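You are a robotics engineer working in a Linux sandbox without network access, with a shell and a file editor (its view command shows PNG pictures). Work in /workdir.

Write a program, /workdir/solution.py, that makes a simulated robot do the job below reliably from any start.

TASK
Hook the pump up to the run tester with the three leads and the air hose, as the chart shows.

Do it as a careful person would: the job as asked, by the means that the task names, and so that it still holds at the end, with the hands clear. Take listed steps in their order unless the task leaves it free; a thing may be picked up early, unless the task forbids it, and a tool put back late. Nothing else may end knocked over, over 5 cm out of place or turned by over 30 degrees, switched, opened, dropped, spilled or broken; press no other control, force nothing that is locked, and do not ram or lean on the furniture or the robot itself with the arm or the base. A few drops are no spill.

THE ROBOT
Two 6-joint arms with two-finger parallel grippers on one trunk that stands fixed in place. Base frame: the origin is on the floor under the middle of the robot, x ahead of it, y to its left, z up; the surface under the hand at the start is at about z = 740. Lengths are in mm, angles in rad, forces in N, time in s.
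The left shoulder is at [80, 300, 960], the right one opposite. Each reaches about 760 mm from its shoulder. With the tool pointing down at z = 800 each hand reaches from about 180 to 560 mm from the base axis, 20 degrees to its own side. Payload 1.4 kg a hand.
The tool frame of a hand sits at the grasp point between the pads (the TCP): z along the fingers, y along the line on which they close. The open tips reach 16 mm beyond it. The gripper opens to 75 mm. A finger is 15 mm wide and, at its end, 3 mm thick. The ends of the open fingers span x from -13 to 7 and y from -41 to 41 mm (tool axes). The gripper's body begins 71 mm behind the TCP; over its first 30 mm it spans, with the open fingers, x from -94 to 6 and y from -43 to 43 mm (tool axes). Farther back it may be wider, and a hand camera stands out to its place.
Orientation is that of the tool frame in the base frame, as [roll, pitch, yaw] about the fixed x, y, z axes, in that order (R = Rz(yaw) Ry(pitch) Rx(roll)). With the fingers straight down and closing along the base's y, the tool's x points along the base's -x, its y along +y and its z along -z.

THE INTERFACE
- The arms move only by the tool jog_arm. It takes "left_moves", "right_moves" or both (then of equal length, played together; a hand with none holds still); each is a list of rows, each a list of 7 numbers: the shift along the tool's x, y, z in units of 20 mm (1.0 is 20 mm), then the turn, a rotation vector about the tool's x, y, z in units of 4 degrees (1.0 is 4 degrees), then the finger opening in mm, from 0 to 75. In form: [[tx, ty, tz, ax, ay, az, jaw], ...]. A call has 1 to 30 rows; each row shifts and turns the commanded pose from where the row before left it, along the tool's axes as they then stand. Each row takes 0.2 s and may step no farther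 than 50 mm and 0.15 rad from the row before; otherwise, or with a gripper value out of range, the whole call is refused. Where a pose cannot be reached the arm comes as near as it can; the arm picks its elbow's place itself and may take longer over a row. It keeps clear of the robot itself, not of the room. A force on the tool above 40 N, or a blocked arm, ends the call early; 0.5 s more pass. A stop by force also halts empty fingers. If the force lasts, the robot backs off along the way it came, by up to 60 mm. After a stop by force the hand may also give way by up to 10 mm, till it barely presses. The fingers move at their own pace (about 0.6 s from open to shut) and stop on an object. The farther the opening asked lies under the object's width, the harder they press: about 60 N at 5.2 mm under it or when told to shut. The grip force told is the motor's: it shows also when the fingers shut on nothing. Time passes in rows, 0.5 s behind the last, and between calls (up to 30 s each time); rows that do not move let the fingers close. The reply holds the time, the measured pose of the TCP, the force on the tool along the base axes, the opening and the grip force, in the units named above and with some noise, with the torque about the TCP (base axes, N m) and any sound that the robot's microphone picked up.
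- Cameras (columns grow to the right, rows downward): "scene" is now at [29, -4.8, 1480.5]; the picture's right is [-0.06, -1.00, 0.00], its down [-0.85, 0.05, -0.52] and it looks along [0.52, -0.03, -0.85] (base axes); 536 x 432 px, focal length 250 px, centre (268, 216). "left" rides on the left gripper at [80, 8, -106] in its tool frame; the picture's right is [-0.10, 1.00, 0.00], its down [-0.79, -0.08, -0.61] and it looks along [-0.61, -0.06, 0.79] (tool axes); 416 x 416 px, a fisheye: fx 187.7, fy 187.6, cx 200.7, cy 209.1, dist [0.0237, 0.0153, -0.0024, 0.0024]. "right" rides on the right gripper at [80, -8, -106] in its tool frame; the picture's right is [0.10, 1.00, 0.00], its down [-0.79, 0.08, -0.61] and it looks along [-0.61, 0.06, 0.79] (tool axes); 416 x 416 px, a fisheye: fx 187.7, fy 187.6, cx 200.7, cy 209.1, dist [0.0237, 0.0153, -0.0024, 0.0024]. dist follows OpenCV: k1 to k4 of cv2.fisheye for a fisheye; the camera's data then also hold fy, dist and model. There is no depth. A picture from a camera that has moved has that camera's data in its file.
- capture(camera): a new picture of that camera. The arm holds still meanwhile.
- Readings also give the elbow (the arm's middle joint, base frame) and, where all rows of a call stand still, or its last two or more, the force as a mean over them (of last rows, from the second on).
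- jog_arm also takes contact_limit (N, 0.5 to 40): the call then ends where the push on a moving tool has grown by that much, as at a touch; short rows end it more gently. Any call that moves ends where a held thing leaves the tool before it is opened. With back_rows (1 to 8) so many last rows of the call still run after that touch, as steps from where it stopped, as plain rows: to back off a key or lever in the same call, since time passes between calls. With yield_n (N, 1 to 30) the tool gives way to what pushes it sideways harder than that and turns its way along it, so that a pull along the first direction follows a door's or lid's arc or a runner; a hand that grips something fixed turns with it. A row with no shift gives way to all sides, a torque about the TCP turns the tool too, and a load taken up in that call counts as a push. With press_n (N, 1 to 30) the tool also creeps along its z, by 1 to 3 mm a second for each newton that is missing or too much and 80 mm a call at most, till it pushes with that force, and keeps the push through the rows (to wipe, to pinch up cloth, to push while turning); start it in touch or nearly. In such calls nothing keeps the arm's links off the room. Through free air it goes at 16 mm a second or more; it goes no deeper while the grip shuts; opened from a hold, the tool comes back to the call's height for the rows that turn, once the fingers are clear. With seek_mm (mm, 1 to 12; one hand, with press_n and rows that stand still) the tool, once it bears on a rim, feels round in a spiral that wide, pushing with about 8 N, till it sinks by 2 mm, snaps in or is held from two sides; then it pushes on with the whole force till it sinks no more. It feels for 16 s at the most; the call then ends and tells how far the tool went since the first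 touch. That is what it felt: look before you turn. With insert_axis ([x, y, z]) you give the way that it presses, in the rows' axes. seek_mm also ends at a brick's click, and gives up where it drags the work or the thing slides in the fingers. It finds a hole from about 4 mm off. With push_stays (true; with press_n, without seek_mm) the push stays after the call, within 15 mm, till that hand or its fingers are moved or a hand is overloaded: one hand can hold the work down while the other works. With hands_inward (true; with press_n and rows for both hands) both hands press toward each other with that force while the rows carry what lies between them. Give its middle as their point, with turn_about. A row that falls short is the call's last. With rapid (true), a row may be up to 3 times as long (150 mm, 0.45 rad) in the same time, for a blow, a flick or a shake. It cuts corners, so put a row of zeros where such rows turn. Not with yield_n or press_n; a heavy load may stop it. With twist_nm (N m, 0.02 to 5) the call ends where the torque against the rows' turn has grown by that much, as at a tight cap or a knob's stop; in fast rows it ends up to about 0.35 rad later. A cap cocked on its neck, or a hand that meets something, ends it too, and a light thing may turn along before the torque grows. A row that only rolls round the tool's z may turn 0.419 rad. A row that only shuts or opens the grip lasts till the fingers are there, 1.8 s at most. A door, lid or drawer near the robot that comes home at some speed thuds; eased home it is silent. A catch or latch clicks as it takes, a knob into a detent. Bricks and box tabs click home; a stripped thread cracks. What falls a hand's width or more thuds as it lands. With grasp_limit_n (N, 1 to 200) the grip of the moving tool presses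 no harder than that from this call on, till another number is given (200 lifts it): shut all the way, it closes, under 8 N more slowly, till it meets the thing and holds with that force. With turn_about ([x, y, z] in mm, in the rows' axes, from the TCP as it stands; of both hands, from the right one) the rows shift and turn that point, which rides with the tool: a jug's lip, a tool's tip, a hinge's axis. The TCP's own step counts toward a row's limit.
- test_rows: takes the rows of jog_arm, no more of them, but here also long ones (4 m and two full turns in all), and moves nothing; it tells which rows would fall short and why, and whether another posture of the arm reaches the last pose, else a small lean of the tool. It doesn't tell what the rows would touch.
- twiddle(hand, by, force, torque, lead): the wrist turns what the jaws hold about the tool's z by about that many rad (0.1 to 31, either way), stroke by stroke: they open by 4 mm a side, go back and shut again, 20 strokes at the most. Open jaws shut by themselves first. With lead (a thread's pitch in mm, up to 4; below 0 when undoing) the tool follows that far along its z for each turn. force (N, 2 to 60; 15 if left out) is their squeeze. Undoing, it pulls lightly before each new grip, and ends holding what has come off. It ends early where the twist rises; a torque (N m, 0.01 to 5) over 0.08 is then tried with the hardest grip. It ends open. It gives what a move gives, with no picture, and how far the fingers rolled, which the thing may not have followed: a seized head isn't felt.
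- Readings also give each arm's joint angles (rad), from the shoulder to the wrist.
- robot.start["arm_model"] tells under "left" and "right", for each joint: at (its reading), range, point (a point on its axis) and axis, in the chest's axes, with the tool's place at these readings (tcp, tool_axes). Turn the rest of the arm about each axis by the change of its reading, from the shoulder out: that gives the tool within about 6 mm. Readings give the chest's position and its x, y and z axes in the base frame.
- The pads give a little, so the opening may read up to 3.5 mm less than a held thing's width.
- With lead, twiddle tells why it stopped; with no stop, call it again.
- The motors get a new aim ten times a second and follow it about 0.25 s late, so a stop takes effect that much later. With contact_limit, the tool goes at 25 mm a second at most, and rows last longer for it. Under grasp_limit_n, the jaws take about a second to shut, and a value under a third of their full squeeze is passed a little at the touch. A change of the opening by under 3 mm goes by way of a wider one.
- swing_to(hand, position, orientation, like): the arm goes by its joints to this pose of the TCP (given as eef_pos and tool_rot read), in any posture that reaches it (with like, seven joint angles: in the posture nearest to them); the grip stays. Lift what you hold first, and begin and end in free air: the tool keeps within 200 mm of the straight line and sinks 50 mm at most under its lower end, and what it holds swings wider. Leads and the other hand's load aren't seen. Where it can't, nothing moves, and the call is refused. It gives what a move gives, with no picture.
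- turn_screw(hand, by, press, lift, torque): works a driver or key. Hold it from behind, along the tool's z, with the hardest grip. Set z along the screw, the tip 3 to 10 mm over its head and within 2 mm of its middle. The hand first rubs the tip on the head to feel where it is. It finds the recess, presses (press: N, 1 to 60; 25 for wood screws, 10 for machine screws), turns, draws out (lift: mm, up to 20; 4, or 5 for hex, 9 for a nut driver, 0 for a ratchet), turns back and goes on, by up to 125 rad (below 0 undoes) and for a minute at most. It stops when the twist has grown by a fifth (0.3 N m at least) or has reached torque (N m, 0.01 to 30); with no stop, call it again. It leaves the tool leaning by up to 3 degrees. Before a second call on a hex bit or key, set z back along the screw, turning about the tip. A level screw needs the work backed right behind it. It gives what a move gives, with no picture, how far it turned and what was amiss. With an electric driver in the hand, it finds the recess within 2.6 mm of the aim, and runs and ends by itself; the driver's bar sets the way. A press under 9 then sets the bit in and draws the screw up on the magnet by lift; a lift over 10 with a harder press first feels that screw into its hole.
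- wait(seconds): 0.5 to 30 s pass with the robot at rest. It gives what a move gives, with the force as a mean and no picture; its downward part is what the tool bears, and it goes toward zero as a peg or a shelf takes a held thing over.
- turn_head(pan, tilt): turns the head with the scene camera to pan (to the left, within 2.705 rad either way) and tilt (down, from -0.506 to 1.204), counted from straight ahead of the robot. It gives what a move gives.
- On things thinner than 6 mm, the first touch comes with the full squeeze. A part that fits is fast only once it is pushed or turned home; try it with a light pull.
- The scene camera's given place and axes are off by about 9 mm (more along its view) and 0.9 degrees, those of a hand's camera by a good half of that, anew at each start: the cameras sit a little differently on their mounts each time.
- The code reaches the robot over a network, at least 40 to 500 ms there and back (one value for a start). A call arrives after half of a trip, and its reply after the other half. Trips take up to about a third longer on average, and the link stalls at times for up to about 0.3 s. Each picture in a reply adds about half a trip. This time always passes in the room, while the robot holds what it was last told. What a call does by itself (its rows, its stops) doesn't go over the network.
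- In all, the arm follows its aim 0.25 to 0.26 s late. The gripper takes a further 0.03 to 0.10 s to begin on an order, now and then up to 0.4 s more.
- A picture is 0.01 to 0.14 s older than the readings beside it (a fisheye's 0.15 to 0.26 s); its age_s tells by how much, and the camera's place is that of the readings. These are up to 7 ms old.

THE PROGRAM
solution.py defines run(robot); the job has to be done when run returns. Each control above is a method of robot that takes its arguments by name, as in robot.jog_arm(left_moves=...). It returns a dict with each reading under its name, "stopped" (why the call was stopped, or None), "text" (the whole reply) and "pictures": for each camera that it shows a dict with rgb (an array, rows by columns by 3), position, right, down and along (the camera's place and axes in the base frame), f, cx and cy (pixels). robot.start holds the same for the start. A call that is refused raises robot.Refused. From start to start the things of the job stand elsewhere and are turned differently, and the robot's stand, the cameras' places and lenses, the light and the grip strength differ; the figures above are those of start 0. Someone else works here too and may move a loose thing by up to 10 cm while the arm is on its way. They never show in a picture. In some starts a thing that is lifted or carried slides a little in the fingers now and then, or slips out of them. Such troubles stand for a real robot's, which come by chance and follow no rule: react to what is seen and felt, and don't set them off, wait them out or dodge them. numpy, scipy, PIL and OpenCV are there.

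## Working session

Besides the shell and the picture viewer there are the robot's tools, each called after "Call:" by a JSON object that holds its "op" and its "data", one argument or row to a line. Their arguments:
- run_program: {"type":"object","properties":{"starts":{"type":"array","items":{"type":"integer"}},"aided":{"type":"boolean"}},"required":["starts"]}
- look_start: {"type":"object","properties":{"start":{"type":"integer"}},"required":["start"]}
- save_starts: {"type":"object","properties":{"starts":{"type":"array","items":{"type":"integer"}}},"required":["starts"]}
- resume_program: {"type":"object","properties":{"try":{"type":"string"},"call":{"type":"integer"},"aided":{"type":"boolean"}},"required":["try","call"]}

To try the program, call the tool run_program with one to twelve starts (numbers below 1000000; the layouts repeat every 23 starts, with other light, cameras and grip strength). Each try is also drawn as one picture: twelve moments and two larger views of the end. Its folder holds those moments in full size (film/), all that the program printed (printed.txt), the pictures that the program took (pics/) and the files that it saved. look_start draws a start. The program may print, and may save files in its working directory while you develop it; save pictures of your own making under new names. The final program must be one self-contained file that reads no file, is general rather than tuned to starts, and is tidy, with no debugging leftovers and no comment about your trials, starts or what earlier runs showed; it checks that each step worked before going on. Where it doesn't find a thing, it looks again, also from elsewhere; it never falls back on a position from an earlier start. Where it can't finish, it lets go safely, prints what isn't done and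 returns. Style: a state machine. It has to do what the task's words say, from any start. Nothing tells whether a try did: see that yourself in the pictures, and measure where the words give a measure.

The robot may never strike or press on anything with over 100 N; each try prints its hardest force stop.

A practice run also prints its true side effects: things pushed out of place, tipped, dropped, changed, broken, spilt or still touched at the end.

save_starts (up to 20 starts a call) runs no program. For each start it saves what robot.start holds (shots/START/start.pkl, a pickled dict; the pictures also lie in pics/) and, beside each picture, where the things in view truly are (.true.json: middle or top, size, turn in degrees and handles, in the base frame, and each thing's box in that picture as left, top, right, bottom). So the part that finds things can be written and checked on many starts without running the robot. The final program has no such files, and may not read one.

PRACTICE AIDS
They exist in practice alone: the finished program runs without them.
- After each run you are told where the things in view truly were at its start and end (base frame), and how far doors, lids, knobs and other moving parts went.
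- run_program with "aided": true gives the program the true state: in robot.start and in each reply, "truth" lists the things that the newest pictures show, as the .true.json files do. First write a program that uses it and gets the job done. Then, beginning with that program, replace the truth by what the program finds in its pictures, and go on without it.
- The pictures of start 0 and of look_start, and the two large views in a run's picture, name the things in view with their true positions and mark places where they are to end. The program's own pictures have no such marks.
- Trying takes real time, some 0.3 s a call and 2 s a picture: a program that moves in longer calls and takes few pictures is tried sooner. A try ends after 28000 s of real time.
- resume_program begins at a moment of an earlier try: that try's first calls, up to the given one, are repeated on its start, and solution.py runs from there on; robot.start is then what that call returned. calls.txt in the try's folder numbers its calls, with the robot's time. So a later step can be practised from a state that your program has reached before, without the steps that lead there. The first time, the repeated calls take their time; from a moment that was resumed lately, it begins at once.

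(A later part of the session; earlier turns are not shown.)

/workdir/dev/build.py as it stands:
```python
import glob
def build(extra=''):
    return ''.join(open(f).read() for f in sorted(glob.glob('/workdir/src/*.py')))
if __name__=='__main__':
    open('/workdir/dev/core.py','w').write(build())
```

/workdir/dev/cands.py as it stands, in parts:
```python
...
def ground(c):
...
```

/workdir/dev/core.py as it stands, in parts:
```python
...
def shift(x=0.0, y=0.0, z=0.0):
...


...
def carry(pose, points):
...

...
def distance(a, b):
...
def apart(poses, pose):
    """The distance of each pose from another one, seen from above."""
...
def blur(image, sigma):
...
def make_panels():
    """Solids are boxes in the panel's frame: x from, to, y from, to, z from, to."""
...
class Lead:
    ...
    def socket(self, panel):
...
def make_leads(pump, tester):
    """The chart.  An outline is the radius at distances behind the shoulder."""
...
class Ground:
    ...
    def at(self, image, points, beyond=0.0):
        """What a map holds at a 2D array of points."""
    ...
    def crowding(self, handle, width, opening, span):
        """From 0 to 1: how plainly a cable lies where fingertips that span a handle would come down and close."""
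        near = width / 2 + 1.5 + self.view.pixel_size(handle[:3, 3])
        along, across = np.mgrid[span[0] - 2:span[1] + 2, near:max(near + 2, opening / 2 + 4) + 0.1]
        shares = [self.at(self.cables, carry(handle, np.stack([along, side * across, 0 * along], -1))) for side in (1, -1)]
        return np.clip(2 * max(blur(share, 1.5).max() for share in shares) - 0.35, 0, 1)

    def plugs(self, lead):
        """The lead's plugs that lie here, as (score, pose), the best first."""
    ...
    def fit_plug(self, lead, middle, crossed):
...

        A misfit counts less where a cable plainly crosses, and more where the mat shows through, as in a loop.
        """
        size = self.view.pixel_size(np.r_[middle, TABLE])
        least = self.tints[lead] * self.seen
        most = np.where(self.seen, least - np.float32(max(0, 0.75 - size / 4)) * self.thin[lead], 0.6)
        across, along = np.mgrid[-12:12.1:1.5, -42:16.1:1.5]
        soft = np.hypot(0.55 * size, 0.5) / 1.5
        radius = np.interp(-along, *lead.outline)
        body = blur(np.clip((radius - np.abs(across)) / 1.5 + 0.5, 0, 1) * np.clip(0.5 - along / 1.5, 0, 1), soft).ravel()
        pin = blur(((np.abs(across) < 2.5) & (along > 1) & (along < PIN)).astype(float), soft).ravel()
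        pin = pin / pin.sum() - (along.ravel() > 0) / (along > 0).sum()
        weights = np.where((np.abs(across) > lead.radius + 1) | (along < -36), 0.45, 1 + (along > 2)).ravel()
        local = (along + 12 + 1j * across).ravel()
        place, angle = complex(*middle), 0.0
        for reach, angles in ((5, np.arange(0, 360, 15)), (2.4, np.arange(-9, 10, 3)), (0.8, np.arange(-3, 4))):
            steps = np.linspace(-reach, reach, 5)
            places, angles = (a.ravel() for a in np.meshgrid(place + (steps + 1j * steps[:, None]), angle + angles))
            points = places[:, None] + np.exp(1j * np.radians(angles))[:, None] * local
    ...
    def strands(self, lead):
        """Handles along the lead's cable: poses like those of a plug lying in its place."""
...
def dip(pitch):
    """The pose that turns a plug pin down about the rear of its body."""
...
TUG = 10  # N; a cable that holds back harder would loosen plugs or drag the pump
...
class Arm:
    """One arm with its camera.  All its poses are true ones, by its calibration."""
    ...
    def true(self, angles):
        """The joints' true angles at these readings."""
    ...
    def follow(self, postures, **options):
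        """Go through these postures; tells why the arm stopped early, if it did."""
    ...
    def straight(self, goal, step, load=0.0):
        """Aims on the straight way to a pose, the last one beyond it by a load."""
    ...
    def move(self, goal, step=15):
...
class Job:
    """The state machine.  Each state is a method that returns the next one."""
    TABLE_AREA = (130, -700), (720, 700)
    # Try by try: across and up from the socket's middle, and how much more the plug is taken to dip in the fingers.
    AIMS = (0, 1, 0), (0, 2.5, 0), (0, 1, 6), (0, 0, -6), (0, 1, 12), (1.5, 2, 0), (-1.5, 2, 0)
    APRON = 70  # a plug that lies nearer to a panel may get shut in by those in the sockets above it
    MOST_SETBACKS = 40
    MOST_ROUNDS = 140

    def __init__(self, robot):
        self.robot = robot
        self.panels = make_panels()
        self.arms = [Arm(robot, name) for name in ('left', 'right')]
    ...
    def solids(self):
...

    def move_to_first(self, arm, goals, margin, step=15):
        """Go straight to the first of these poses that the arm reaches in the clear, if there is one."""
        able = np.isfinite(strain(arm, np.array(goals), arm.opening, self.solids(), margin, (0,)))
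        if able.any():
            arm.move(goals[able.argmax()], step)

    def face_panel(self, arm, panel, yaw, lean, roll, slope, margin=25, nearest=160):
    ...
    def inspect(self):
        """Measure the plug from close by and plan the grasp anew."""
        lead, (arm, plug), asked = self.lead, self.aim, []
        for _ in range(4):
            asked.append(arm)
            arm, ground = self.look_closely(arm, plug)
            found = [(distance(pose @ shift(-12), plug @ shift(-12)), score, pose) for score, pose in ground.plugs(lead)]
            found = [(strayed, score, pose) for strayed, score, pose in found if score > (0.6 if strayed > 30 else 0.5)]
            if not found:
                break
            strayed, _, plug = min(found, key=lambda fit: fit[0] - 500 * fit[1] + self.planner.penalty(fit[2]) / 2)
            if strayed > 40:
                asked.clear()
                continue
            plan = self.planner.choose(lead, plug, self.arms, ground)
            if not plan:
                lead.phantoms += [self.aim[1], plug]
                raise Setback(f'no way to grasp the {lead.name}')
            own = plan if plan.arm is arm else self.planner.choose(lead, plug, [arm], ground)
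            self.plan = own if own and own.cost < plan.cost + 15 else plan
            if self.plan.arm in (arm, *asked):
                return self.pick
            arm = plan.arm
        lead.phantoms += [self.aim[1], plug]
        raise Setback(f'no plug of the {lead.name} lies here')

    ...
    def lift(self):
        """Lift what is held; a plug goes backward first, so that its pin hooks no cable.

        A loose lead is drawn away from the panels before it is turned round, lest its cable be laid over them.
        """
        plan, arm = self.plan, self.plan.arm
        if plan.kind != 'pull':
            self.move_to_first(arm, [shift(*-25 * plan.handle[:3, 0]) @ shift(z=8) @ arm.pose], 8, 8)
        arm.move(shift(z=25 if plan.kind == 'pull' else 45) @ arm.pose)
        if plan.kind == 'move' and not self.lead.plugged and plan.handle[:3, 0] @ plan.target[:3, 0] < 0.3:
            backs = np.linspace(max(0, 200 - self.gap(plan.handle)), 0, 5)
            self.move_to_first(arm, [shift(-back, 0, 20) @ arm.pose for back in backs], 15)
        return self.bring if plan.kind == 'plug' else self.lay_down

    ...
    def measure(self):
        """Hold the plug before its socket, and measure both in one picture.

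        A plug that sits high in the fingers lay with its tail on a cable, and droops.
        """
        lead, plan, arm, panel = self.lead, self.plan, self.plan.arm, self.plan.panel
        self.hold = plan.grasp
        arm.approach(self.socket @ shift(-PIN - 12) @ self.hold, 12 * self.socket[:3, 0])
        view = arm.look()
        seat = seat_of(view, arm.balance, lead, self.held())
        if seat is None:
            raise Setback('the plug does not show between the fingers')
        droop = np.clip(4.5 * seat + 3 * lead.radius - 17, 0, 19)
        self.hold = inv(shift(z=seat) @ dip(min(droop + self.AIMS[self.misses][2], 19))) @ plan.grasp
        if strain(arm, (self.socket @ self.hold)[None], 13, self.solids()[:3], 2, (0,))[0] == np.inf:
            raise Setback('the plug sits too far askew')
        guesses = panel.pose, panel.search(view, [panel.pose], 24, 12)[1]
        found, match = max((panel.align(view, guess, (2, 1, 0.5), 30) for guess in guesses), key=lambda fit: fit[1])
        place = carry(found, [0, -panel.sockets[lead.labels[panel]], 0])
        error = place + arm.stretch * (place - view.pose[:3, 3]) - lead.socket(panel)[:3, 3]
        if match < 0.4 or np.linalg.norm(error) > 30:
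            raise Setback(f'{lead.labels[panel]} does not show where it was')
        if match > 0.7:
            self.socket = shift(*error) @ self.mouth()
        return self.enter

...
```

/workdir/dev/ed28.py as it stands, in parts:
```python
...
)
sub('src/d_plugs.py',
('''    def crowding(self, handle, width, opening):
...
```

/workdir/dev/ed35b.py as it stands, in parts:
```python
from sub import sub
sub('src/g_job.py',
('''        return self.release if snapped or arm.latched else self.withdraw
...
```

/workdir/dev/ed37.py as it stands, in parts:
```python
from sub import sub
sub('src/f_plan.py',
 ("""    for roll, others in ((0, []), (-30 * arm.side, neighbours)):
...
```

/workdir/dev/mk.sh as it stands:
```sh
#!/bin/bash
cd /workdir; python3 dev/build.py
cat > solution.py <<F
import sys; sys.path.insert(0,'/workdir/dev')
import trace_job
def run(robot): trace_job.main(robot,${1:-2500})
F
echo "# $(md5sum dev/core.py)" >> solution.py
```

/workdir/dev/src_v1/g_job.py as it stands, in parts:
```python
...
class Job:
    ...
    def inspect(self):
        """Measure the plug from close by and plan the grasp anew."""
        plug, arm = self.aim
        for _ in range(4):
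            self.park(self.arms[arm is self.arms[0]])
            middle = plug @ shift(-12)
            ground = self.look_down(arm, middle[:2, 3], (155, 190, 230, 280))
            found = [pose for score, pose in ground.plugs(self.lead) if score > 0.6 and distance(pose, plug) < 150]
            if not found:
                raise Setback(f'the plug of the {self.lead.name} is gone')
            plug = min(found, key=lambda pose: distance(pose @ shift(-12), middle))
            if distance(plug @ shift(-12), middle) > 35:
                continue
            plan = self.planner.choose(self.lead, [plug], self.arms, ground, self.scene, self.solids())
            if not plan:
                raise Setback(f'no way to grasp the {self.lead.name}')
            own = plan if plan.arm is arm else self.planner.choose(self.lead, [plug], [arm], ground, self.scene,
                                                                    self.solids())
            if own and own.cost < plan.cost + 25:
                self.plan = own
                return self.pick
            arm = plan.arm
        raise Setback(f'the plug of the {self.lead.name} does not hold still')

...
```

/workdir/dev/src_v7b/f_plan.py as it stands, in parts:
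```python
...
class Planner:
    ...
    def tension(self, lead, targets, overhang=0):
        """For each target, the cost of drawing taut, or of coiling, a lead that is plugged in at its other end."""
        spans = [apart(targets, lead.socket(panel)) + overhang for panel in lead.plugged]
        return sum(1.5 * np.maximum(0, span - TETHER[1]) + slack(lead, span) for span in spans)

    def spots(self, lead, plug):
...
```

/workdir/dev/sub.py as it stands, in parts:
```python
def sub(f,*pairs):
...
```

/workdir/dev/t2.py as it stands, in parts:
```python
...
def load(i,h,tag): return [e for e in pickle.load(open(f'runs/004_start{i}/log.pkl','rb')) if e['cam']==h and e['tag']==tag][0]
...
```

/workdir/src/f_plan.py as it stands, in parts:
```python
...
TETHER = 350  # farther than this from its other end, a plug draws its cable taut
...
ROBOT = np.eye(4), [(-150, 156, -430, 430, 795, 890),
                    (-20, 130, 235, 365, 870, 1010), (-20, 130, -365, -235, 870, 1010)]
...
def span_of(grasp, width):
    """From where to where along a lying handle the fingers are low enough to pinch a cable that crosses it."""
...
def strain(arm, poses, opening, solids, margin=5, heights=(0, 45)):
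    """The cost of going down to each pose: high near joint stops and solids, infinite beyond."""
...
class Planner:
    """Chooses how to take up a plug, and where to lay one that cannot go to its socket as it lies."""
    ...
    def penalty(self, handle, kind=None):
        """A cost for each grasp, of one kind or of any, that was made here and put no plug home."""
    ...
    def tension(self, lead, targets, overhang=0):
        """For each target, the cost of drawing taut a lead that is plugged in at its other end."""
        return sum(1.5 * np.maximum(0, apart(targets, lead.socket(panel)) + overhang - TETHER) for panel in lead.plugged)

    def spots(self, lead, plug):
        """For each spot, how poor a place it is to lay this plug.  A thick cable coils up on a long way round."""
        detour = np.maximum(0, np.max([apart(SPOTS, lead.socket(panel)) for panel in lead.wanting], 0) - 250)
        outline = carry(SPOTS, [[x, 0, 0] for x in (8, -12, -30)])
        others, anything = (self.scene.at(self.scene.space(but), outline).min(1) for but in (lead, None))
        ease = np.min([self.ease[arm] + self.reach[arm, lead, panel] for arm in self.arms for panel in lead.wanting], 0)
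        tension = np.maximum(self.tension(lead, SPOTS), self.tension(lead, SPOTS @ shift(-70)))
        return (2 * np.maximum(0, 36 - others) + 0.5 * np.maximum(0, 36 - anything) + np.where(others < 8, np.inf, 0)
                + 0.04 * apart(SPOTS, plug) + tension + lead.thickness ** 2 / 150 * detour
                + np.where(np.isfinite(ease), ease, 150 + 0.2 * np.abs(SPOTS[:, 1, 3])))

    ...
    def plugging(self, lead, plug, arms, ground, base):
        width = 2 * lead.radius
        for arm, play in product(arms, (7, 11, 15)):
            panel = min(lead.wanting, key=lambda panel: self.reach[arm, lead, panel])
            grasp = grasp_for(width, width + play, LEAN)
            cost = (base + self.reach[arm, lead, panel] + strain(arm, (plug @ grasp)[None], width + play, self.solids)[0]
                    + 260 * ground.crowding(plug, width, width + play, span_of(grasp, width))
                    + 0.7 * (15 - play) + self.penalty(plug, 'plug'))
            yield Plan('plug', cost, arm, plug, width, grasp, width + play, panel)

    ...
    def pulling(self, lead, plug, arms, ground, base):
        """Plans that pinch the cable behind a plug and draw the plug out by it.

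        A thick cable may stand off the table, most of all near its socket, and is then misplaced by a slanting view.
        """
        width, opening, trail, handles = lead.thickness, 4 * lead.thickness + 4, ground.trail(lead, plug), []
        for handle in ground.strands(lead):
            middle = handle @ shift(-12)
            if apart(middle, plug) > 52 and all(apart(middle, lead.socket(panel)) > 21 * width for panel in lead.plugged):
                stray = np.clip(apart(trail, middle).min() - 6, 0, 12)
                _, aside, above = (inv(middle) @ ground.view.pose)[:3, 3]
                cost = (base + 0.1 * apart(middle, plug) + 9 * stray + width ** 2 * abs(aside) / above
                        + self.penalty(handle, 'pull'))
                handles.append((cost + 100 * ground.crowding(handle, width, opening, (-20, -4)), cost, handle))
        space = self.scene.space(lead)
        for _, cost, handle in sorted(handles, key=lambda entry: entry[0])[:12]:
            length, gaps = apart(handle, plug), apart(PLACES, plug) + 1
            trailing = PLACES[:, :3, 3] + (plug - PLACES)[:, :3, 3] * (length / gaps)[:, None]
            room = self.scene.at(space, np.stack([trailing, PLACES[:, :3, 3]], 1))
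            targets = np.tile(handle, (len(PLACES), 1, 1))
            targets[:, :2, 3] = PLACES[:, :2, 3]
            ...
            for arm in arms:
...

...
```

```bash
cd /workdir/dev && cat > ed37b.py <<'E'
from sub import sub
sub('src/g_job.py',
 ("""    def move_to_first(self, arm, goals, margin, step=15):
        \"\"\"Go straight to the first of these poses that the arm reaches in the clear, if there is one.\"\"\"
        able = np.isfinite(strain(arm, np.array(goals), arm.opening, self.solids(), margin, (0,)))
        if able.any():
            arm.move(goals[able.argmax()], step)
""","""    def first_clear(self, arm, goals, margin):
        \"\"\"The first of these poses that the arm reaches in the clear, else the one that it is in.\"\"\"
        able = np.isfinite(strain(arm, np.array(goals), arm.opening, self.solids(), margin, (0,)))
        return goals[able.argmax()] if able.any() else arm.pose
"""),
 ("""            self.move_to_first(arm, [shift(*-25 * plan.handle[:3, 0]) @ shift(z=8) @ arm.pose], 8, 8)
""","""            behind = self.first_clear(arm, [shift(*-25 * plan.handle[:3, 0]) @ shift(z=8) @ arm.pose], 8)
            arm.follow(arm.straight(behind, 8), contact_limit=TUG)
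"""),
 ("""            self.move_to_first(arm, [shift(-back, 0, 20) @ arm.pose for back in backs], 15)
""","""            arm.move(self.first_clear(arm, [shift(-back, 0, 20) @ arm.pose for back in backs], 15))
"""),
 ("(0, 1, 12), (1.5, 2, 0)","(0, 1, 12), (0, 1, -12), (1.5, 2, 0)"),
 ("dip(min(droop + self.AIMS[self.misses][2], 19))","dip(np.clip(droop + self.AIMS[self.misses][2], -6, 19))"),
 ("""            found = [(distance(pose @ shift(-12), plug @ shift(-12)), score, pose) for score, pose in ground.plugs(lead)]
""","""            middle = plug @ shift(-12)
            found = [(distance(pose @ shift(-12), middle), score, pose) for score, pose in ground.plugs(lead)]
"""))
sub('src/d_plugs.py',
 ("""        shares = [self.at(self.cables, carry(handle, np.stack([along, side * across, 0 * along], -1))) for side in (1, -1)]
        return np.clip(2 * max(blur(share, 1.5).max() for share in shares) - 0.35, 0, 1)
""","""        sides = [carry(handle, np.stack([along, side * across, 0 * along], -1)) for side in (1, -1)]
        return np.clip(2 * max(blur(self.at(self.cables, side), 1.5).max() for side in sides) - 0.35, 0, 1)
"""),
 ("""        radius = np.interp(-along, *lead.outline)
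        body = blur(np.clip((radius - np.abs(across)) / 1.5 + 0.5, 0, 1) * np.clip(0.5 - along / 1.5, 0, 1), soft).ravel()
""","""        inside = np.interp(-along, *lead.outline) - np.abs(across)
        body = blur(np.clip(inside / 1.5 + 0.5, 0, 1) * np.clip(0.5 - along / 1.5, 0, 1), soft).ravel()
"""))
sub('src/f_plan.py',
 ("""        ease = np.min([self.ease[arm] + self.reach[arm, lead, panel] for arm in self.arms for panel in lead.wanting], 0)
""","""        ease = np.min([self.ease[arm] + self.reach[arm, lead, panel] for arm in self.arms for panel in lead.wanting], 0)
"""),
 ("""            cost = (base + self.reach[arm, lead, panel] + strain(arm, (plug @ grasp)[None], width + play, self.solids)[0]
                    + 260 * ground.crowding(plug, width, width + play, span_of(grasp, width))
                    + 0.7 * (15 - play) + self.penalty(plug, 'plug'))
""","""            cost = (base + self.reach[arm, lead, panel] + 0.7 * (15 - play) + self.penalty(plug, 'plug')
                    + strain(arm, (plug @ grasp)[None], width + play, self.solids)[0]
                    + 260 * ground.crowding(plug, width, width + play, span_of(grasp, width)))
"""),
 ("""        for handle in ground.strands(lead):
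            middle = handle @ shift(-12)
            if apart(middle, plug) > 52 and all(apart(middle, lead.socket(panel)) > 21 * width for panel in lead.plugged):
""","""        sockets = [lead.socket(panel) for panel in lead.plugged]
        for handle in ground.strands(lead):
            middle = handle @ shift(-12)
            if apart(middle, plug) > 52 and all(apart(middle, socket) > 21 * width for socket in sockets):
"""),
 ("""        return sum(1.5 * np.maximum(0, apart(targets, lead.socket(panel)) + overhang - TETHER) for panel in lead.plugged)
""","""        spans = [apart(targets, lead.socket(panel)) + overhang for panel in lead.plugged]
        return sum(1.5 * np.maximum(0, span - TETHER) for span in spans)
"""))
E
python3 ed37b.py; awk 'length>120{print FILENAME": "FNR": "length}' ../src/*.py; ./final.sh
cat > t105.py <<'E'
from harness import *
from core import *
import glob
st=pickle.load(open(sorted(glob.glob('/workdir/shots/*/start.pkl'))[0],'rb'))
class R: start=st
arms=[Arm(R,n) for n in ('left','right')]; P=make_panels(); leads=make_leads(*P)
for x in (483,533):
  for py in (72,122,172,222,272):
    P[0].pose=shift(x,py+50,800); P[1].pose=shift(x,py-240,802)
    t=time.time(); pl=Planner(arms,leads,[ROBOT,*((p.pose,p.solids) for p in P)])
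    print(x,py,'%.1fs'%(time.time()-t),' | '.join(a.name[0]+': '+' '.join(f"{l.labels[p]}={pl.roll[a,l,p]}" for p in P for l in leads if pl.roll[a,l,p] is not None) for a in arms))
E
python3 t105.py
python3 - <<'E'
import json,glob
for s in range(23):
    f=glob.glob(f'/workdir/shots/{s}/pics/*scene*.true.json')
    if f:
        T=json.load(open(f[0])); T=T if isinstance(T,list) else T.get('things',T)
        print(s,[ (t['name'][:8],[round(v) for v in t['centre']]) for t in T if 'pump' in t['name'] or 'tester' in t['name']][:2])
E
```

```text
0bf60b3ee4c91c4e8c4a1ab91b02ad03  solution.py
 1600  9409 85172 solution.py
483 72 0.8s l: U1=0 U2=0 Z2=0 OUT=0 LINE=-20 START=-20 | r: U1=0 U2=0 Z2=0 OUT=0 LINE=0 NEUTRAL=0 START=0 FLOW=0
483 122 0.7s l: U1=0 U2=0 Z2=0 OUT=0 LINE=0 NEUTRAL=-20 START=0 FLOW=-30 | r: U2=0 Z2=0 OUT=0 LINE=0 NEUTRAL=0 START=0 FLOW=0
483 172 0.7s l: U1=0 U2=0 Z2=0 OUT=0 LINE=0 NEUTRAL=0 START=0 FLOW=-20 | r: Z2=20 OUT=0 LINE=0 NEUTRAL=0 START=0 FLOW=0
483 222 0.8s l: U1=0 U2=0 Z2=0 OUT=0 LINE=0 NEUTRAL=0 START=0 FLOW=0 | r: Z2=20 OUT=20 LINE=0 NEUTRAL=0 START=0 FLOW=0
483 272 0.8s l: U1=0 U2=0 Z2=0 OUT=0 LINE=0 NEUTRAL=0 START=0 FLOW=0 | r: OUT=30 LINE=0 NEUTRAL=0 START=0 FLOW=0
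533 72 0.9s l: U1=0 U2=0 Z2=0 OUT=0 START=-20 | r: U2=0 Z2=0 OUT=0 LINE=0 NEUTRAL=0 START=0 FLOW=0
533 122 0.8s l: U1=0 U2=0 Z2=0 OUT=0 LINE=-20 START=0 | r: Z2=0 OUT=0 LINE=0 NEUTRAL=0 START=0 FLOW=0
533 172 0.8s l: U1=0 U2=0 Z2=0 OUT=0 LINE=0 NEUTRAL=-20 START=0 FLOW=-20 | r: Z2=20 OUT=20 LINE=0 NEUTRAL=0 START=0 FLOW=0
533 222 0.8s l: U1=0 U2=0 Z2=0 OUT=0 LINE=0 NEUTRAL=0 START=0 FLOW=-20 | r: OUT=20 LINE=0 NEUTRAL=0 START=0 FLOW=0
533 272 0.8s l: U1=0 U2=0 Z2=0 OUT=0 LINE=0 NEUTRAL=0 START=0 FLOW=0 | r: LINE=0 NEUTRAL=0 START=0 FLOW=0
0 [('finished', [587, 72, 859])]
1 [('finished', [587, 272, 859])]
2 []
3 [('finished', [587, 122, 859])]
4 [('finished', [537, 122, 859])]
5 [('finished', [587, 222, 859])]
6 [('finished', [537, 172, 859])]
7 [('finished', [587, 222, 859])]
8 [('finished', [537, 172, 859])]
9 [('finished', [537, 222, 859])]
10 []
11 [('finished', [587, 222, 859])]
12 []
13 [('finished', [587, 272, 859])]
14 [('finished', [587, 272, 859])]
15 [('finished', [587, 222, 859])]
16 [('finished', [537, 222, 859])]
17 [('finished', [537, 172, 859])]
18 [('finished', [587, 72, 859])]
19 [('finished', [587, 122, 859])]
20 [('finished', [537, 172, 859])]
21 [('finished', [587, 272, 859])]
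22 [('finished', [587, 122, 859])]
```

```bash
cd /workdir && cp solution.py dev/solution_v9.py && cp -r src dev/src_v9 && dev/mk.sh 4500 && cat solution.py
```

```text
import sys; sys.path.insert(0,'/workdir/dev')
import trace_job
def run(robot): trace_job.main(robot,4500)
# 0bf60b3ee4c91c4e8c4a1ab91b02ad03  dev/core.py
```

Call:
{"op": "run_program", "data": {
  "starts": [180,164,183,165,169,167,177,170,166,168,173,171],
  "aided": true
}}

```text
start 180: the program ran to its end; ended at 1553 s after 575 calls; force stops 0; side effects: none; picture: runs/037_start180/film.png
truly, at the start (base frame, mm): red test lead middle [399.0, 230.0, 743.0]; red plug middle [335.0, 102.0, 746.0], turned -18.0 degrees; red plug middle [377.0, 89.0, 746.0], turned -18.0 degrees; blue test lead middle [447.0, -222.0, 743.0]; blue plug middle [348.0, -118.0, 746.0], turned 36.0 degrees; blue plug middle [384.0, -93.0, 746.0], turned 35.0 degrees; purple test lead middle [499.0, 217.0, 743.0]; purple plug middle [459.0, 79.0, 746.0], turned -7.0 degrees; purple plug middle [502.0, 74.0, 746.0], turned -7.0 degrees; yellow air hose middle [490.0, -289.0, 746.0]; hose plug middle [472.0, -147.0, 748.0], turned -7.0 degrees; hose plug middle [517.0, -148.0, 747.0], turned 0.0 degrees; finished twin pump middle [587.0, 122.0, 859.0], turned -90.0 degrees
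truly, at the end (base frame, mm): red test lead middle [428.0, 9.0, 782.0]; red plug middle [519.0, 172.0, 802.0], turned 91.0 degrees; red plug middle [519.0, -154.0, 802.0], turned 90.0 degrees; blue test lead middle [430.0, -43.0, 786.0]; blue plug middle [518.0, 144.0, 802.0], turned 90.0 degrees; blue plug middle [519.0, -190.0, 802.0], turned -90.0 degrees; purple test lead middle [403.0, 13.0, 766.0]; purple plug middle [518.0, 117.0, 802.0], turned 88.0 degrees; purple plug middle [519.0, -118.0, 802.0], turned 90.0 degrees; yellow air hose middle [412.0, -73.0, 774.0]; hose plug middle [517.0, 84.0, 802.0], turned -88.0 degrees; hose plug middle [519.0, -237.0, 802.0], turned -91.0 degrees
real 1052 t 1553 calls 575 pics 100 plugged [2, 2, 2, 2] setbacks [0, 0, 6, 2] rounds 26

start 164: the program ran to its end; ended at 1307 s after 455 calls; force stops 0; side effects: none; picture: runs/037_start164/film.png
truly, at the start (base frame, mm): red test lead middle [386.0, 404.0, 743.0]; red plug middle [388.0, 261.0, 746.0], turned 9.0 degrees; red plug middle [431.0, 268.0, 746.0], turned 9.0 degrees; blue test lead middle [397.0, -277.0, 743.0]; blue plug middle [342.0, -152.0, 746.0], turned 38.0 degrees; blue plug middle [382.0, -136.0, 746.0], turned 11.0 degrees; purple test lead middle [469.0, 252.0, 743.0]; purple plug middle [427.0, 114.0, 746.0], turned -8.0 degrees; purple plug middle [471.0, 108.0, 746.0], turned -8.0 degrees; yellow air hose middle [396.0, -328.0, 746.0]; hose plug middle [462.0, -200.0, 748.0], turned -41.0 degrees; hose plug middle [497.0, -227.0, 747.0], turned -36.0 degrees; finished twin pump middle [587.0, 122.0, 859.0], turned -90.0 degrees
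truly, at the end (base frame, mm): red test lead middle [429.0, 12.0, 777.0]; red plug middle [520.0, 172.0, 802.0], turned 93.0 degrees; red plug middle [519.0, -154.0, 802.0], turned 90.0 degrees; blue test lead middle [436.0, 1.0, 784.0]; blue plug middle [519.0, 144.0, 802.0], turned -90.0 degrees; blue plug middle [518.0, -190.0, 802.0], turned -90.0 degrees; purple test lead middle [414.0, 8.0, 772.0]; purple plug middle [519.0, -118.0, 802.0], turned 89.0 degrees; purple plug middle [518.0, 116.0, 802.0], turned 90.0 degrees; yellow air hose middle [430.0, -78.0, 785.0]; hose plug middle [519.0, 83.0, 802.0], turned 94.0 degrees; hose plug middle [518.0, -237.0, 801.0], turned 92.0 degrees
real 822 t 1307 calls 455 pics 74 plugged [2, 2, 2, 2] setbacks [0, 1, 0, 0] rounds 19

start 183: the program ran to its end; ended at 1110 s after 418 calls; force stops 0; side effects: none; picture: runs/037_start183/film.png
truly, at the start (base frame, mm): red test lead middle [326.0, 279.0, 743.0]; red plug middle [330.0, 136.0, 746.0], turned 10.0 degrees; red plug middle [373.0, 144.0, 746.0], turned 10.0 degrees; blue test lead middle [360.0, -356.0, 743.0]; blue plug middle [302.0, -226.0, 746.0], turned 15.0 degrees; blue plug middle [345.0, -214.0, 746.0], turned 15.0 degrees; purple test lead middle [452.0, 229.0, 743.0]; purple plug middle [455.0, 86.0, 746.0], turned 10.0 degrees; purple plug middle [498.0, 93.0, 746.0], turned 10.0 degrees; yellow air hose middle [485.0, -329.0, 744.0]; hose plug middle [444.0, -192.0, 747.0], turned 8.0 degrees; hose plug middle [488.0, -186.0, 747.0], turned 8.0 degrees; finished twin pump middle [587.0, 122.0, 859.0], turned -90.0 degrees
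truly, at the end (base frame, mm): red test lead middle [409.0, 10.0, 785.0]; red plug middle [519.0, -154.0, 802.0], turned 90.0 degrees; red plug middle [519.0, 171.0, 802.0], turned 91.0 degrees; blue test lead middle [451.0, 7.0, 800.0]; blue plug middle [519.0, 144.0, 802.0], turned -93.0 degrees; blue plug middle [519.0, -190.0, 802.0], turned -90.0 degrees; purple test lead middle [412.0, 0.0, 792.0]; purple plug middle [519.0, -118.0, 802.0], turned 89.0 degrees; purple plug middle [518.0, 115.0, 802.0], turned -89.0 degrees; yellow air hose middle [410.0, -70.0, 780.0]; hose plug middle [519.0, -237.0, 802.0], turned -90.0 degrees; hose plug middle [519.0, 83.0, 802.0], turned -88.0 degrees
real 780 t 1110 calls 418 pics 68 plugged [2, 2, 2, 2] setbacks [0, 0, 2, 0] rounds 16

start 165: the program ran to its end; ended at 911 s after 358 calls; force stops 0; side effects: none; picture: runs/037_start165/film.png
truly, at the start (base frame, mm): red test lead middle [351.0, 255.0, 743.0]; red plug middle [331.0, 128.0, 746.0], turned -22.0 degrees; red plug middle [372.0, 111.0, 746.0], turned -22.0 degrees; blue test lead middle [302.0, -324.0, 743.0]; blue plug middle [250.0, -190.0, 746.0], turned 14.0 degrees; blue plug middle [294.0, -181.0, 746.0], turned 11.0 degrees; purple test lead middle [403.0, 365.0, 743.0]; purple plug middle [371.0, 225.0, 746.0], turned -4.0 degrees; purple plug middle [415.0, 222.0, 746.0], turned -4.0 degrees; yellow air hose middle [306.0, -252.0, 746.0]; hose plug middle [289.0, -109.0, 747.0], turned -5.0 degrees; hose plug middle [335.0, -114.0, 747.0], turned -2.0 degrees; finished twin pump middle [537.0, 122.0, 859.0], turned -90.0 degrees; hook-up chart middle [784.0, -67.0, 948.0], turned -93.0 degrees
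truly, at the end (base frame, mm): red test lead middle [386.0, 3.0, 773.0]; red plug middle [470.0, 172.0, 802.0], turned 91.0 degrees; red plug middle [469.0, -154.0, 802.0], turned 89.0 degrees; blue test lead middle [364.0, -24.0, 776.0]; blue plug middle [470.0, 144.0, 802.0], turned -90.0 degrees; blue plug middle [469.0, -190.0, 802.0], turned -90.0 degrees; purple test lead middle [400.0, -31.0, 771.0]; purple plug middle [469.0, -118.0, 802.0], turned 88.0 degrees; purple plug middle [469.0, 116.0, 802.0], turned 92.0 degrees; yellow air hose middle [359.0, -77.0, 775.0]; hose plug middle [469.0, 83.0, 802.0], turned -87.0 degrees; hose plug middle [469.0, -238.0, 802.0], turned -90.0 degrees
real 647 t 911 calls 358 pics 63 plugged [2, 2, 2, 2] setbacks [0, 0, 0, 1] rounds 12

start 169: the program ran to its end; ended at 1065 s after 428 calls; force stops 1, the hardest at 42 N; side effects: none; picture: runs/037_start169/film.png
truly, at the start (base frame, mm): red test lead middle [318.0, 233.0, 743.0]; red plug middle [365.0, 98.0, 746.0], turned 28.0 degrees; red plug middle [404.0, 118.0, 746.0], turned 28.0 degrees; blue test lead middle [338.0, -288.0, 743.0]; blue plug middle [237.0, -187.0, 746.0], turned 36.0 degrees; blue plug middle [272.0, -161.0, 746.0], turned 36.0 degrees; purple test lead middle [391.0, 395.0, 743.0]; purple plug middle [372.0, 253.0, 746.0], turned 1.0 degrees; purple plug middle [416.0, 254.0, 746.0], turned 1.0 degrees; yellow air hose middle [438.0, -213.0, 744.0]; hose plug middle [349.0, -102.0, 747.0], turned 30.0 degrees; hose plug middle [387.0, -80.0, 747.0], turned 30.0 degrees; finished twin pump middle [537.0, 172.0, 859.0], turned -90.0 degrees
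truly, at the end (base frame, mm): red test lead middle [379.0, 59.0, 784.0]; red plug middle [469.0, 222.0, 802.0], turned 89.0 degrees; red plug middle [469.0, -104.0, 802.0], turned 86.0 degrees; blue test lead middle [418.0, 62.0, 802.0]; blue plug middle [469.0, 194.0, 802.0], turned 88.0 degrees; blue plug middle [469.0, -140.0, 802.0], turned -91.0 degrees; purple test lead middle [401.0, 108.0, 786.0]; purple plug middle [469.0, -68.0, 802.0], turned -91.0 degrees; purple plug middle [467.0, 166.0, 802.0], turned 94.0 degrees; yellow air hose middle [382.0, -29.0, 779.0]; hose plug middle [469.0, -187.0, 802.0], turned -90.0 degrees; hose plug middle [469.0, 133.0, 802.0], turned -87.0 degrees
real 780 t 1065 calls 428 pics 70 plugged [2, 2, 2, 2] setbacks [2, 0, 0, 0] rounds 15

start 167: the program ran to its end; ended at 2829 s after 1045 calls; force stops 0; side effects: none; picture: runs/037_start167/film.png
truly, at the start (base frame, mm): red test lead middle [346.0, 257.0, 743.0]; red plug middle [376.0, 117.0, 746.0], turned 21.0 degrees; red plug middle [417.0, 133.0, 746.0], turned 21.0 degrees; blue test lead middle [374.0, -310.0, 743.0]; blue plug middle [304.0, -179.0, 746.0], turned 22.0 degrees; blue plug middle [344.0, -177.0, 746.0], turned 23.0 degrees; purple test lead middle [414.0, 360.0, 743.0]; purple plug middle [402.0, 217.0, 746.0], turned 4.0 degrees; purple plug middle [446.0, 220.0, 746.0], turned 4.0 degrees; yellow air hose middle [400.0, -221.0, 745.0]; hose plug middle [342.0, -92.0, 747.0], turned 15.0 degrees; hose plug middle [385.0, -78.0, 747.0], turned 15.0 degrees
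truly, at the end (base frame, mm): red test lead middle [419.0, 80.0, 802.0]; red plug middle [469.0, -103.0, 802.0], turned -91.0 degrees; red plug middle [468.0, 221.0, 802.0], turned 96.0 degrees; blue test lead middle [404.0, 38.0, 790.0]; blue plug middle [469.0, 194.0, 802.0], turned -90.0 degrees; blue plug middle [467.0, -140.0, 802.0], turned -91.0 degrees; purple test lead middle [405.0, 15.0, 772.0]; purple plug middle [468.0, 165.0, 802.0], turned 93.0 degrees; purple plug middle [469.0, -68.0, 802.0], turned -91.0 degrees; yellow air hose middle [367.0, -3.0, 778.0]; hose plug middle [468.0, 133.0, 801.0], turned -84.0 degrees; hose plug middle [468.0, -188.0, 801.0], turned -88.0 degrees
real 1984 t 2829 calls 1045 pics 159 plugged [2, 2, 2, 2] setbacks [3, 13, 0, 0] rounds 49

start 177: the program ran to its end; ended at 1049 s after 430 calls; force stops 0; side effects: none; picture: runs/037_start177/film.png
truly, at the start (base frame, mm): red test lead middle [327.0, 405.0, 743.0]; red plug middle [263.0, 277.0, 746.0], turned -18.0 degrees; red plug middle [305.0, 264.0, 746.0], turned -18.0 degrees; blue test lead middle [316.0, -236.0, 743.0]; blue plug middle [219.0, -130.0, 746.0], turned 28.0 degrees; blue plug middle [257.0, -106.0, 746.0], turned 33.0 degrees; purple test lead middle [398.0, 500.0, 743.0]; purple plug middle [426.0, 360.0, 746.0], turned 16.0 degrees; purple plug middle [468.0, 375.0, 746.0], turned 22.0 degrees; yellow air hose middle [319.0, -181.0, 746.0]; hose plug middle [336.0, -40.0, 747.0], turned -18.0 degrees; hose plug middle [380.0, -51.0, 747.0], turned -15.0 degrees; finished twin pump middle [537.0, 222.0, 859.0], turned -90.0 degrees
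truly, at the end (base frame, mm): red test lead middle [359.0, 108.0, 778.0]; red plug middle [468.0, -54.0, 802.0], turned -90.0 degrees; red plug middle [469.0, 272.0, 802.0], turned -91.0 degrees; blue test lead middle [385.0, 91.0, 784.0]; blue plug middle [469.0, 244.0, 802.0], turned -90.0 degrees; blue plug middle [469.0, -90.0, 802.0], turned -90.0 degrees; purple test lead middle [374.0, 99.0, 780.0]; purple plug middle [469.0, -18.0, 802.0], turned -90.0 degrees; purple plug middle [469.0, 216.0, 802.0], turned 92.0 degrees; yellow air hose middle [358.0, 24.0, 776.0]; hose plug middle [469.0, 183.0, 802.0], turned -80.0 degrees; hose plug middle [469.0, -138.0, 802.0], turned -90.0 degrees; head gasket middle [405.0, -820.0, 758.0], turned -90.0 degrees
real 767 t 1049 calls 430 pics 69 plugged [2, 2, 2, 2] setbacks [0, 0, 0, 0] rounds 14

start 170: the program ran to its end; ended at 2293 s after 778 calls; force stops 1, the hardest at 48 N; side effects: none; picture: runs/037_start170/film.png
truly, at the start (base frame, mm): red test lead middle [394.0, 461.0, 743.0]; red plug middle [312.0, 344.0, 746.0], turned -26.0 degrees; red plug middle [352.0, 325.0, 746.0], turned -26.0 degrees; blue test lead middle [305.0, -176.0, 743.0]; blue plug middle [215.0, -65.0, 746.0], turned 30.0 degrees; blue plug middle [253.0, -43.0, 746.0], turned 30.0 degrees; purple test lead middle [546.0, 556.0, 743.0]; purple plug middle [505.0, 419.0, 746.0], turned -8.0 degrees; yellow air hose middle [340.0, -221.0, 746.0]; hose plug middle [406.0, -94.0, 748.0], turned -40.0 degrees; hose plug middle [443.0, -120.0, 747.0], turned -36.0 degrees; finished twin pump middle [537.0, 222.0, 859.0], turned -90.0 degrees
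truly, at the end (base frame, mm): red test lead middle [425.0, 111.0, 779.0]; red plug middle [469.0, -54.0, 802.0], turned 91.0 degrees; red plug middle [469.0, 271.0, 802.0], turned 91.0 degrees; blue test lead middle [402.0, 100.0, 780.0]; blue plug middle [470.0, 244.0, 802.0], turned -90.0 degrees; blue plug middle [469.0, -90.0, 802.0], turned 88.0 degrees; purple test lead middle [398.0, 103.0, 761.0]; purple plug middle [469.0, 216.0, 801.0], turned 94.0 degrees; purple plug middle [469.0, -18.0, 802.0], turned 90.0 degrees; yellow air hose middle [429.0, 40.0, 789.0]; hose plug middle [469.0, -138.0, 802.0], turned 90.0 degrees; hose plug middle [469.0, 183.0, 802.0], turned 90.0 degrees; head gasket middle [405.0, -820.0, 758.0], turned -90.0 degrees
real 1545 t 2293 calls 778 pics 118 plugged [2, 2, 2, 2] setbacks [0, 7, 0, 1] rounds 34

start 166: the program ran to its end; ended at 1163 s after 475 calls; force stops 0; side effects: none; picture: runs/037_start166/film.png
truly, at the start (base frame, mm): red test lead middle [363.0, 390.0, 743.0]; red plug middle [359.0, 246.0, 746.0], turned 7.0 degrees; red plug middle [403.0, 253.0, 746.0], turned 8.0 degrees; blue test lead middle [505.0, -187.0, 743.0]; blue plug middle [477.0, -47.0, 746.0], turned 2.0 degrees; blue plug middle [521.0, -45.0, 746.0], turned 2.0 degrees; purple test lead middle [392.0, 481.0, 744.0]; purple plug middle [447.0, 349.0, 746.0], turned 25.0 degrees; purple plug middle [484.0, 372.0, 746.0], turned 33.0 degrees; yellow air hose middle [417.0, -166.0, 744.0]; hose plug middle [339.0, -47.0, 747.0], turned 26.0 degrees; hose plug middle [379.0, -27.0, 747.0], turned 25.0 degrees; finished twin pump middle [587.0, 222.0, 859.0], turned -90.0 degrees
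truly, at the end (base frame, mm): red test lead middle [412.0, 110.0, 784.0]; red plug middle [518.0, -54.0, 802.0], turned 90.0 degrees; red plug middle [519.0, 272.0, 802.0], turned 91.0 degrees; blue test lead middle [419.0, 82.0, 792.0]; blue plug middle [519.0, -90.0, 802.0], turned -90.0 degrees; blue plug middle [519.0, 244.0, 802.0], turned -89.0 degrees; purple test lead middle [418.0, 106.0, 773.0]; purple plug middle [519.0, -18.0, 802.0], turned 90.0 degrees; purple plug middle [519.0, 216.0, 802.0], turned 92.0 degrees; yellow air hose middle [415.0, 19.0, 777.0]; hose plug middle [519.0, -138.0, 802.0], turned -92.0 degrees; hose plug middle [519.0, 183.0, 802.0], turned -87.0 degrees
real 854 t 1163 calls 475 pics 79 plugged [2, 2, 2, 2] setbacks [0, 4, 0, 0] rounds 16

start 168: the program ran to its end; ended at 1939 s after 715 calls; force stops 0; side effects: none; picture: runs/037_start168/film.png
truly, at the start (base frame, mm): red test lead middle [357.0, 352.0, 743.0]; red plug middle [308.0, 217.0, 746.0], turned -11.0 degrees; red plug middle [352.0, 209.0, 746.0], turned -11.0 degrees; blue test lead middle [222.0, -190.0, 733.0]; blue plug middle [261.0, -53.0, 746.0], turned -28.0 degrees; blue plug middle [300.0, -74.0, 746.0], turned -28.0 degrees; purple test lead middle [546.0, 463.0, 743.0]; purple plug middle [447.0, 358.0, 746.0], turned -35.0 degrees; purple plug middle [484.0, 334.0, 746.0], turned -34.0 degrees; yellow air hose middle [512.0, -223.0, 744.0]; hose plug middle [464.0, -89.0, 747.0], turned 11.0 degrees; hose plug middle [508.0, -80.0, 747.0], turned 11.0 degrees; finished twin pump middle [587.0, 222.0, 859.0], turned -90.0 degrees
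truly, at the end (base frame, mm): red test lead middle [417.0, 114.0, 769.0]; red plug middle [519.0, -54.0, 802.0], turned 90.0 degrees; red plug middle [519.0, 271.0, 802.0], turned 92.0 degrees; blue test lead middle [450.0, 88.0, 774.0]; blue plug middle [519.0, 244.0, 802.0], turned 89.0 degrees; blue plug middle [518.0, -90.0, 802.0], turned -91.0 degrees; purple test lead middle [472.0, 73.0, 778.0]; purple plug middle [519.0, -18.0, 802.0], turned 90.0 degrees; purple plug middle [519.0, 216.0, 802.0], turned 91.0 degrees; yellow air hose middle [439.0, 3.0, 784.0]; hose plug middle [519.0, -138.0, 802.0], turned -91.0 degrees; hose plug middle [519.0, 183.0, 802.0], turned -87.0 degrees
real 1322 t 1938 calls 715 pics 137 plugged [2, 2, 2, 2] setbacks [0, 1, 0, 2] rounds 27

start 173: the program ran to its end; ended at 1149 s after 430 calls; force stops 0; side effects: none; picture: runs/037_start173/film.png
truly, at the start (base frame, mm): red test lead middle [455.0, 469.0, 743.0]; red plug middle [356.0, 360.0, 746.0], turned -36.0 degrees; red plug middle [397.0, 343.0, 746.0], turned -34.0 degrees; blue test lead middle [380.0, -179.0, 743.0]; blue plug middle [383.0, -36.0, 746.0], turned -10.0 degrees; blue plug middle [427.0, -44.0, 746.0], turned -10.0 degrees; purple test lead middle [552.0, 535.0, 743.0]; purple plug middle [575.0, 394.0, 746.0], turned 14.0 degrees; purple plug middle [618.0, 408.0, 746.0], turned 20.0 degrees; yellow air hose middle [546.0, -274.0, 744.0]; hose plug middle [463.0, -157.0, 747.0], turned 26.0 degrees; hose plug middle [503.0, -138.0, 747.0], turned 26.0 degrees
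truly, at the end (base frame, mm): red test lead middle [444.0, 108.0, 793.0]; red plug middle [519.0, -54.0, 802.0], turned 90.0 degrees; red plug middle [519.0, 272.0, 802.0], turned 90.0 degrees; blue test lead middle [415.0, 74.0, 773.0]; blue plug middle [518.0, 244.0, 802.0], turned -89.0 degrees; blue plug middle [519.0, -90.0, 802.0], turned -90.0 degrees; purple test lead middle [414.0, 99.0, 767.0]; purple plug middle [519.0, 216.0, 802.0], turned 92.0 degrees; purple plug middle [519.0, -18.0, 802.0], turned 90.0 degrees; yellow air hose middle [410.0, 23.0, 774.0]; hose plug middle [519.0, 184.0, 802.0], turned -79.0 degrees; hose plug middle [519.0, -138.0, 802.0], turned -90.0 degrees; head gasket middle [455.0, -820.0, 758.0], turned -90.0 degrees
real 732 t 1149 calls 430 pics 75 plugged [2, 2, 2, 2] setbacks [0, 0, 2, 3] rounds 20

start 171: the program ran to its end; ended at 1243 s after 439 calls; force stops 0; side effects: none; picture: runs/037_start171/film.png
truly, at the start (base frame, mm): red test lead middle [415.0, 393.0, 743.0]; red plug middle [321.0, 285.0, 746.0], turned -32.0 degrees; red plug middle [359.0, 262.0, 746.0], turned -32.0 degrees; blue test lead middle [395.0, -230.0, 743.0]; blue plug middle [453.0, -100.0, 746.0], turned -28.0 degrees; blue plug middle [490.0, -123.0, 746.0], turned -34.0 degrees; purple test lead middle [479.0, 273.0, 743.0]; purple plug middle [443.0, 141.0, 746.0], turned -19.0 degrees; purple plug middle [484.0, 127.0, 746.0], turned -19.0 degrees; yellow air hose middle [371.0, -194.0, 746.0]; hose plug middle [329.0, -57.0, 747.0], turned 9.0 degrees; hose plug middle [373.0, -51.0, 747.0], turned 9.0 degrees
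truly, at the end (base frame, mm): red test lead middle [442.0, 58.0, 788.0]; red plug middle [519.0, -104.0, 802.0], turned 90.0 degrees; red plug middle [519.0, 222.0, 802.0], turned 90.0 degrees; blue test lead middle [467.0, 2.0, 784.0]; blue plug middle [518.0, -140.0, 802.0], turned -90.0 degrees; blue plug middle [519.0, 194.0, 802.0], turned -89.0 degrees; purple test lead middle [422.0, 49.0, 773.0]; purple plug middle [518.0, -68.0, 802.0], turned -90.0 degrees; purple plug middle [519.0, 166.0, 802.0], turned -89.0 degrees; yellow air hose middle [411.0, -30.0, 774.0]; hose plug middle [519.0, 133.0, 802.0], turned -68.0 degrees; hose plug middle [518.0, -188.0, 802.0], turned -89.0 degrees
real 844 t 1243 calls 439 pics 72 plugged [2, 2, 2, 2] setbacks [0, 1, 0, 2] rounds 18
```

```bash
cd /workdir && cp dev/solution_v9.py solution.py && cd dev && python3 stat.py 036 && python3 stat.py 037 && grep -hE "^[a-z_]+: |hand: " ../runs/037*/out.txt | sed -E 's/[0-9.]+/N/g' | cut -c1-110 | sort | uniq -c | sort -rn; python3 brief.py 037_start167 | cut -c1-220; python3 endpics.py 037
```

```text
hose {'rounds': 66, 'move': 19, 'plug': 27, '== release': 24, 'is caught': 3, 'pull': 14, '== search': 11, 'noplug': 6, 'phantom plan': 6, 'pickfail pull': 6}
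lead {'rounds': 212, 'pull': 53, 'move': 72, 'plug': 83, '== release': 72, 'pickfail pull': 3, '== search': 16, 'is caught': 10, 'pickfail move': 4, 'noplug': 4, 'pickfail plug': 3, 'phantom plan': 8}
hose {'rounds': 49, 'move': 14, 'plug': 30, '== release': 24, 'pull': 5, 'pickfail plug': 4, 'pickfail move': 5, '== search': 2, 'phantom plan': 4, 'askew': 1}
lead {'rounds': 199, 'pull': 55, 'move': 59, 'plug': 82, '== release': 73, 'noplug': 3, 'is caught': 16, '== search': 20, 'pickfail move': 4, 'pickfail pull': 4, 'phantom plan': 15, 'pickfail plug': 2}
     15 lay_down: the cable is caught
      9 pick: the fingers came down on something
      9 pick: something holds the hand back
      4 withdraw: the plug does not go home
      3 lay_down: the arm fell short
      3 bring: the cable is caught
      2 inspect: no plug of the blue lead lies here
      1 verify: the blue lead has come out of NEUTRAL
      1 survey: stopped in row N (right hand): the held thing left the tool; the commanded pose is now the measured on
      1 survey: stopped in row N (right hand): the force on the tool passed its limit at N N (the readings are from af
      1 survey: stopped in row N (left hand): the force on the tool passed its limit at N N (the readings are from aft
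      1 pick: the fingers shut to N mm
      1 measure: the plug sits too far askew
      1 lift: stopped in row N (right hand): the held thing left the tool; the commanded pose is now the measured one
      1 lay_down: no free way
      1 inspect: no plug of the red lead lies here
##### 037_start167
#58 purp move L130 (438,214,-86)>(478,385,-30) o11
#75 purp plug L97 (394,209,-86)>Z2 o11 OK12
#99 red move R106 (418,127,-68) l-25>(394,35,-60) o12
#117 purp pull L204 (428,390,8) l0>(310,420,8) o2
#133 purp pull L215 (263,368,44) l0>(478,385,44) o2
#148 purp plug L4 (476,428,44)>START o11 miss9(-11,-1,-3) OK12
#179 hose move R69 (333,-82,106) l0>(338,0,60) o14
#196 hose plug R8 (380,-65,89)>FLOW o14 OK15
#221 hose plug R3 (338,-7,71)>OUT o14 OK15
#246 blue move R77 (336,-166,114) l0>(478,-315,0) o11
#264 blue plug R-5 (476,-315,-18)>NEUTRAL o11 OK15
#288 blue move R89 (284,-172,114) l0>(338,-175,-60) o11
#308 blue plug L-7 (294,-132,-127)>U2 o11 !! bring: the cable is caught aside(394,-105,-60)
#330 blue plug L253 (371,-106,-95)>U2 o11 !! bring: the cable is caught aside(394,-105,-60) !! lay_down: the cable is caught PUT_DOWN
#354 SEARCH blue pull R214 (311,-29,171) l0>(282,-245,171) o0
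#382 SEARCH blue !! inspect: no plug of the blue lead lies here blue (389,-95,-88) R
#398 red move L63 (388,41,-63) l25>(422,315,-30) o11 !! lay_down: the cable is caught PUT_DOWN
#421 blue move R273 (376,-51,-125) l-25>(338,-140,-60) !! pick: the fingers came down on something
#431 blue pull R213 (310,19,149) l-25>(310,-245,149) !! pick: the fingers came down on something
#445 blue move L329 (373,-58,-122) l0>(338,-105,-60) !! pick: the fingers came down on something
#456 blue move L375 (374,-57,-123) l0>(338,-105,-60) !! pick: the fingers came down on something
#468 SEARCH blue pull L106 (378,-80,101) l-25>(282,-175,101) o1 !! lay_down: the cable is caught PUT_DOWN
#490 SEARCH blue pull L255 (377,-120,95) l-49>(282,-210,95) o4 !! lay_down: the cable is caught PUT_DOWN
#511 red !! inspect: no plug of the red lead lies here red (355,131,124) L
#518 SEARCH FISH pull L129 (258,305,122) l0>(450,420,122) o2
#553 red pull L125 (483,415,91) l0>(282,455,91) o2
#569 red plug L-8 (378,340,-35)>U1 o11 OK12
#592 red move L66 (276,359,-16) l0>(450,350,0) o11
#609 red move L98 (446,355,16)>(394,245,-60) o11
#626 red move L186 (391,271,116) l-25>(338,210,60) o10 !! lay_down: the cable is caught PUT_DOWN
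#647 red plug L2 (373,158,-57)>LINE o11 miss9(-10,-1,-4) miss9(-10,1,-1) miss9(-10,0,-2) miss9(-10,1,-6) miss9(-10,1,-4) OK22
#713 blue pull R213 (279,-58,170) l0>(282,-245,170) o1
#734 blue pull R207 (297,-220,57) l0>(422,-315,57) o2
#751 blue pull R200 (399,-263,123) l0>(282,-105,123) o2
#767 blue pull R224 (296,-128,108) l0>(338,-280,108) o2
#787 blue pull R132 (406,-309,134) l0>(282,0,134) o0
#804 blue move L119 (353,-206,30) l25>(338,-140,-60) o11
#826 blue pull L229 (287,-167,28) l-25>(282,35,28) o0
#845 blue pull R184 (304,-157,40) l0>(310,-280,40) o3
#869 blue pull R94 (338,-257,49) l25>(450,-350,49) o3 !! lay_down: the arm fell short PUT_DOWN
#889 blue pull R209 (442,-328,80) l0>(282,-315,80) o2 !! lay_down: the arm fell short PUT_DOWN
#906 blue pull R251 (331,-294,57) l0>(450,-385,57) o2 !! lay_down: the cable is caught PUT_DOWN
#924 blue move R82 (374,-250,-90) l-25>(338,-140,-60) o11
#943 blue pull L187 (324,-72,30) l-25>(310,-35,30) o2
#961 blue move L137 (297,-106,-79)>(338,-210,-60) o11
#978 blue pull L197 (354,-149,91) l-25>(310,-35,91) o1
#994 blue move L190 (294,-97,-61)>(338,-140,-60) o11
#1011 blue plug L58 (327,-145,-94)>U2 o11 OK15
#1038 VERIFY !! All eight plugs are home. !! real 1984 t 2829 calls 1045 pics 159 plugged [2, 2, 2, 2] setbacks [3, 13, 0, 0] rounds 49
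```

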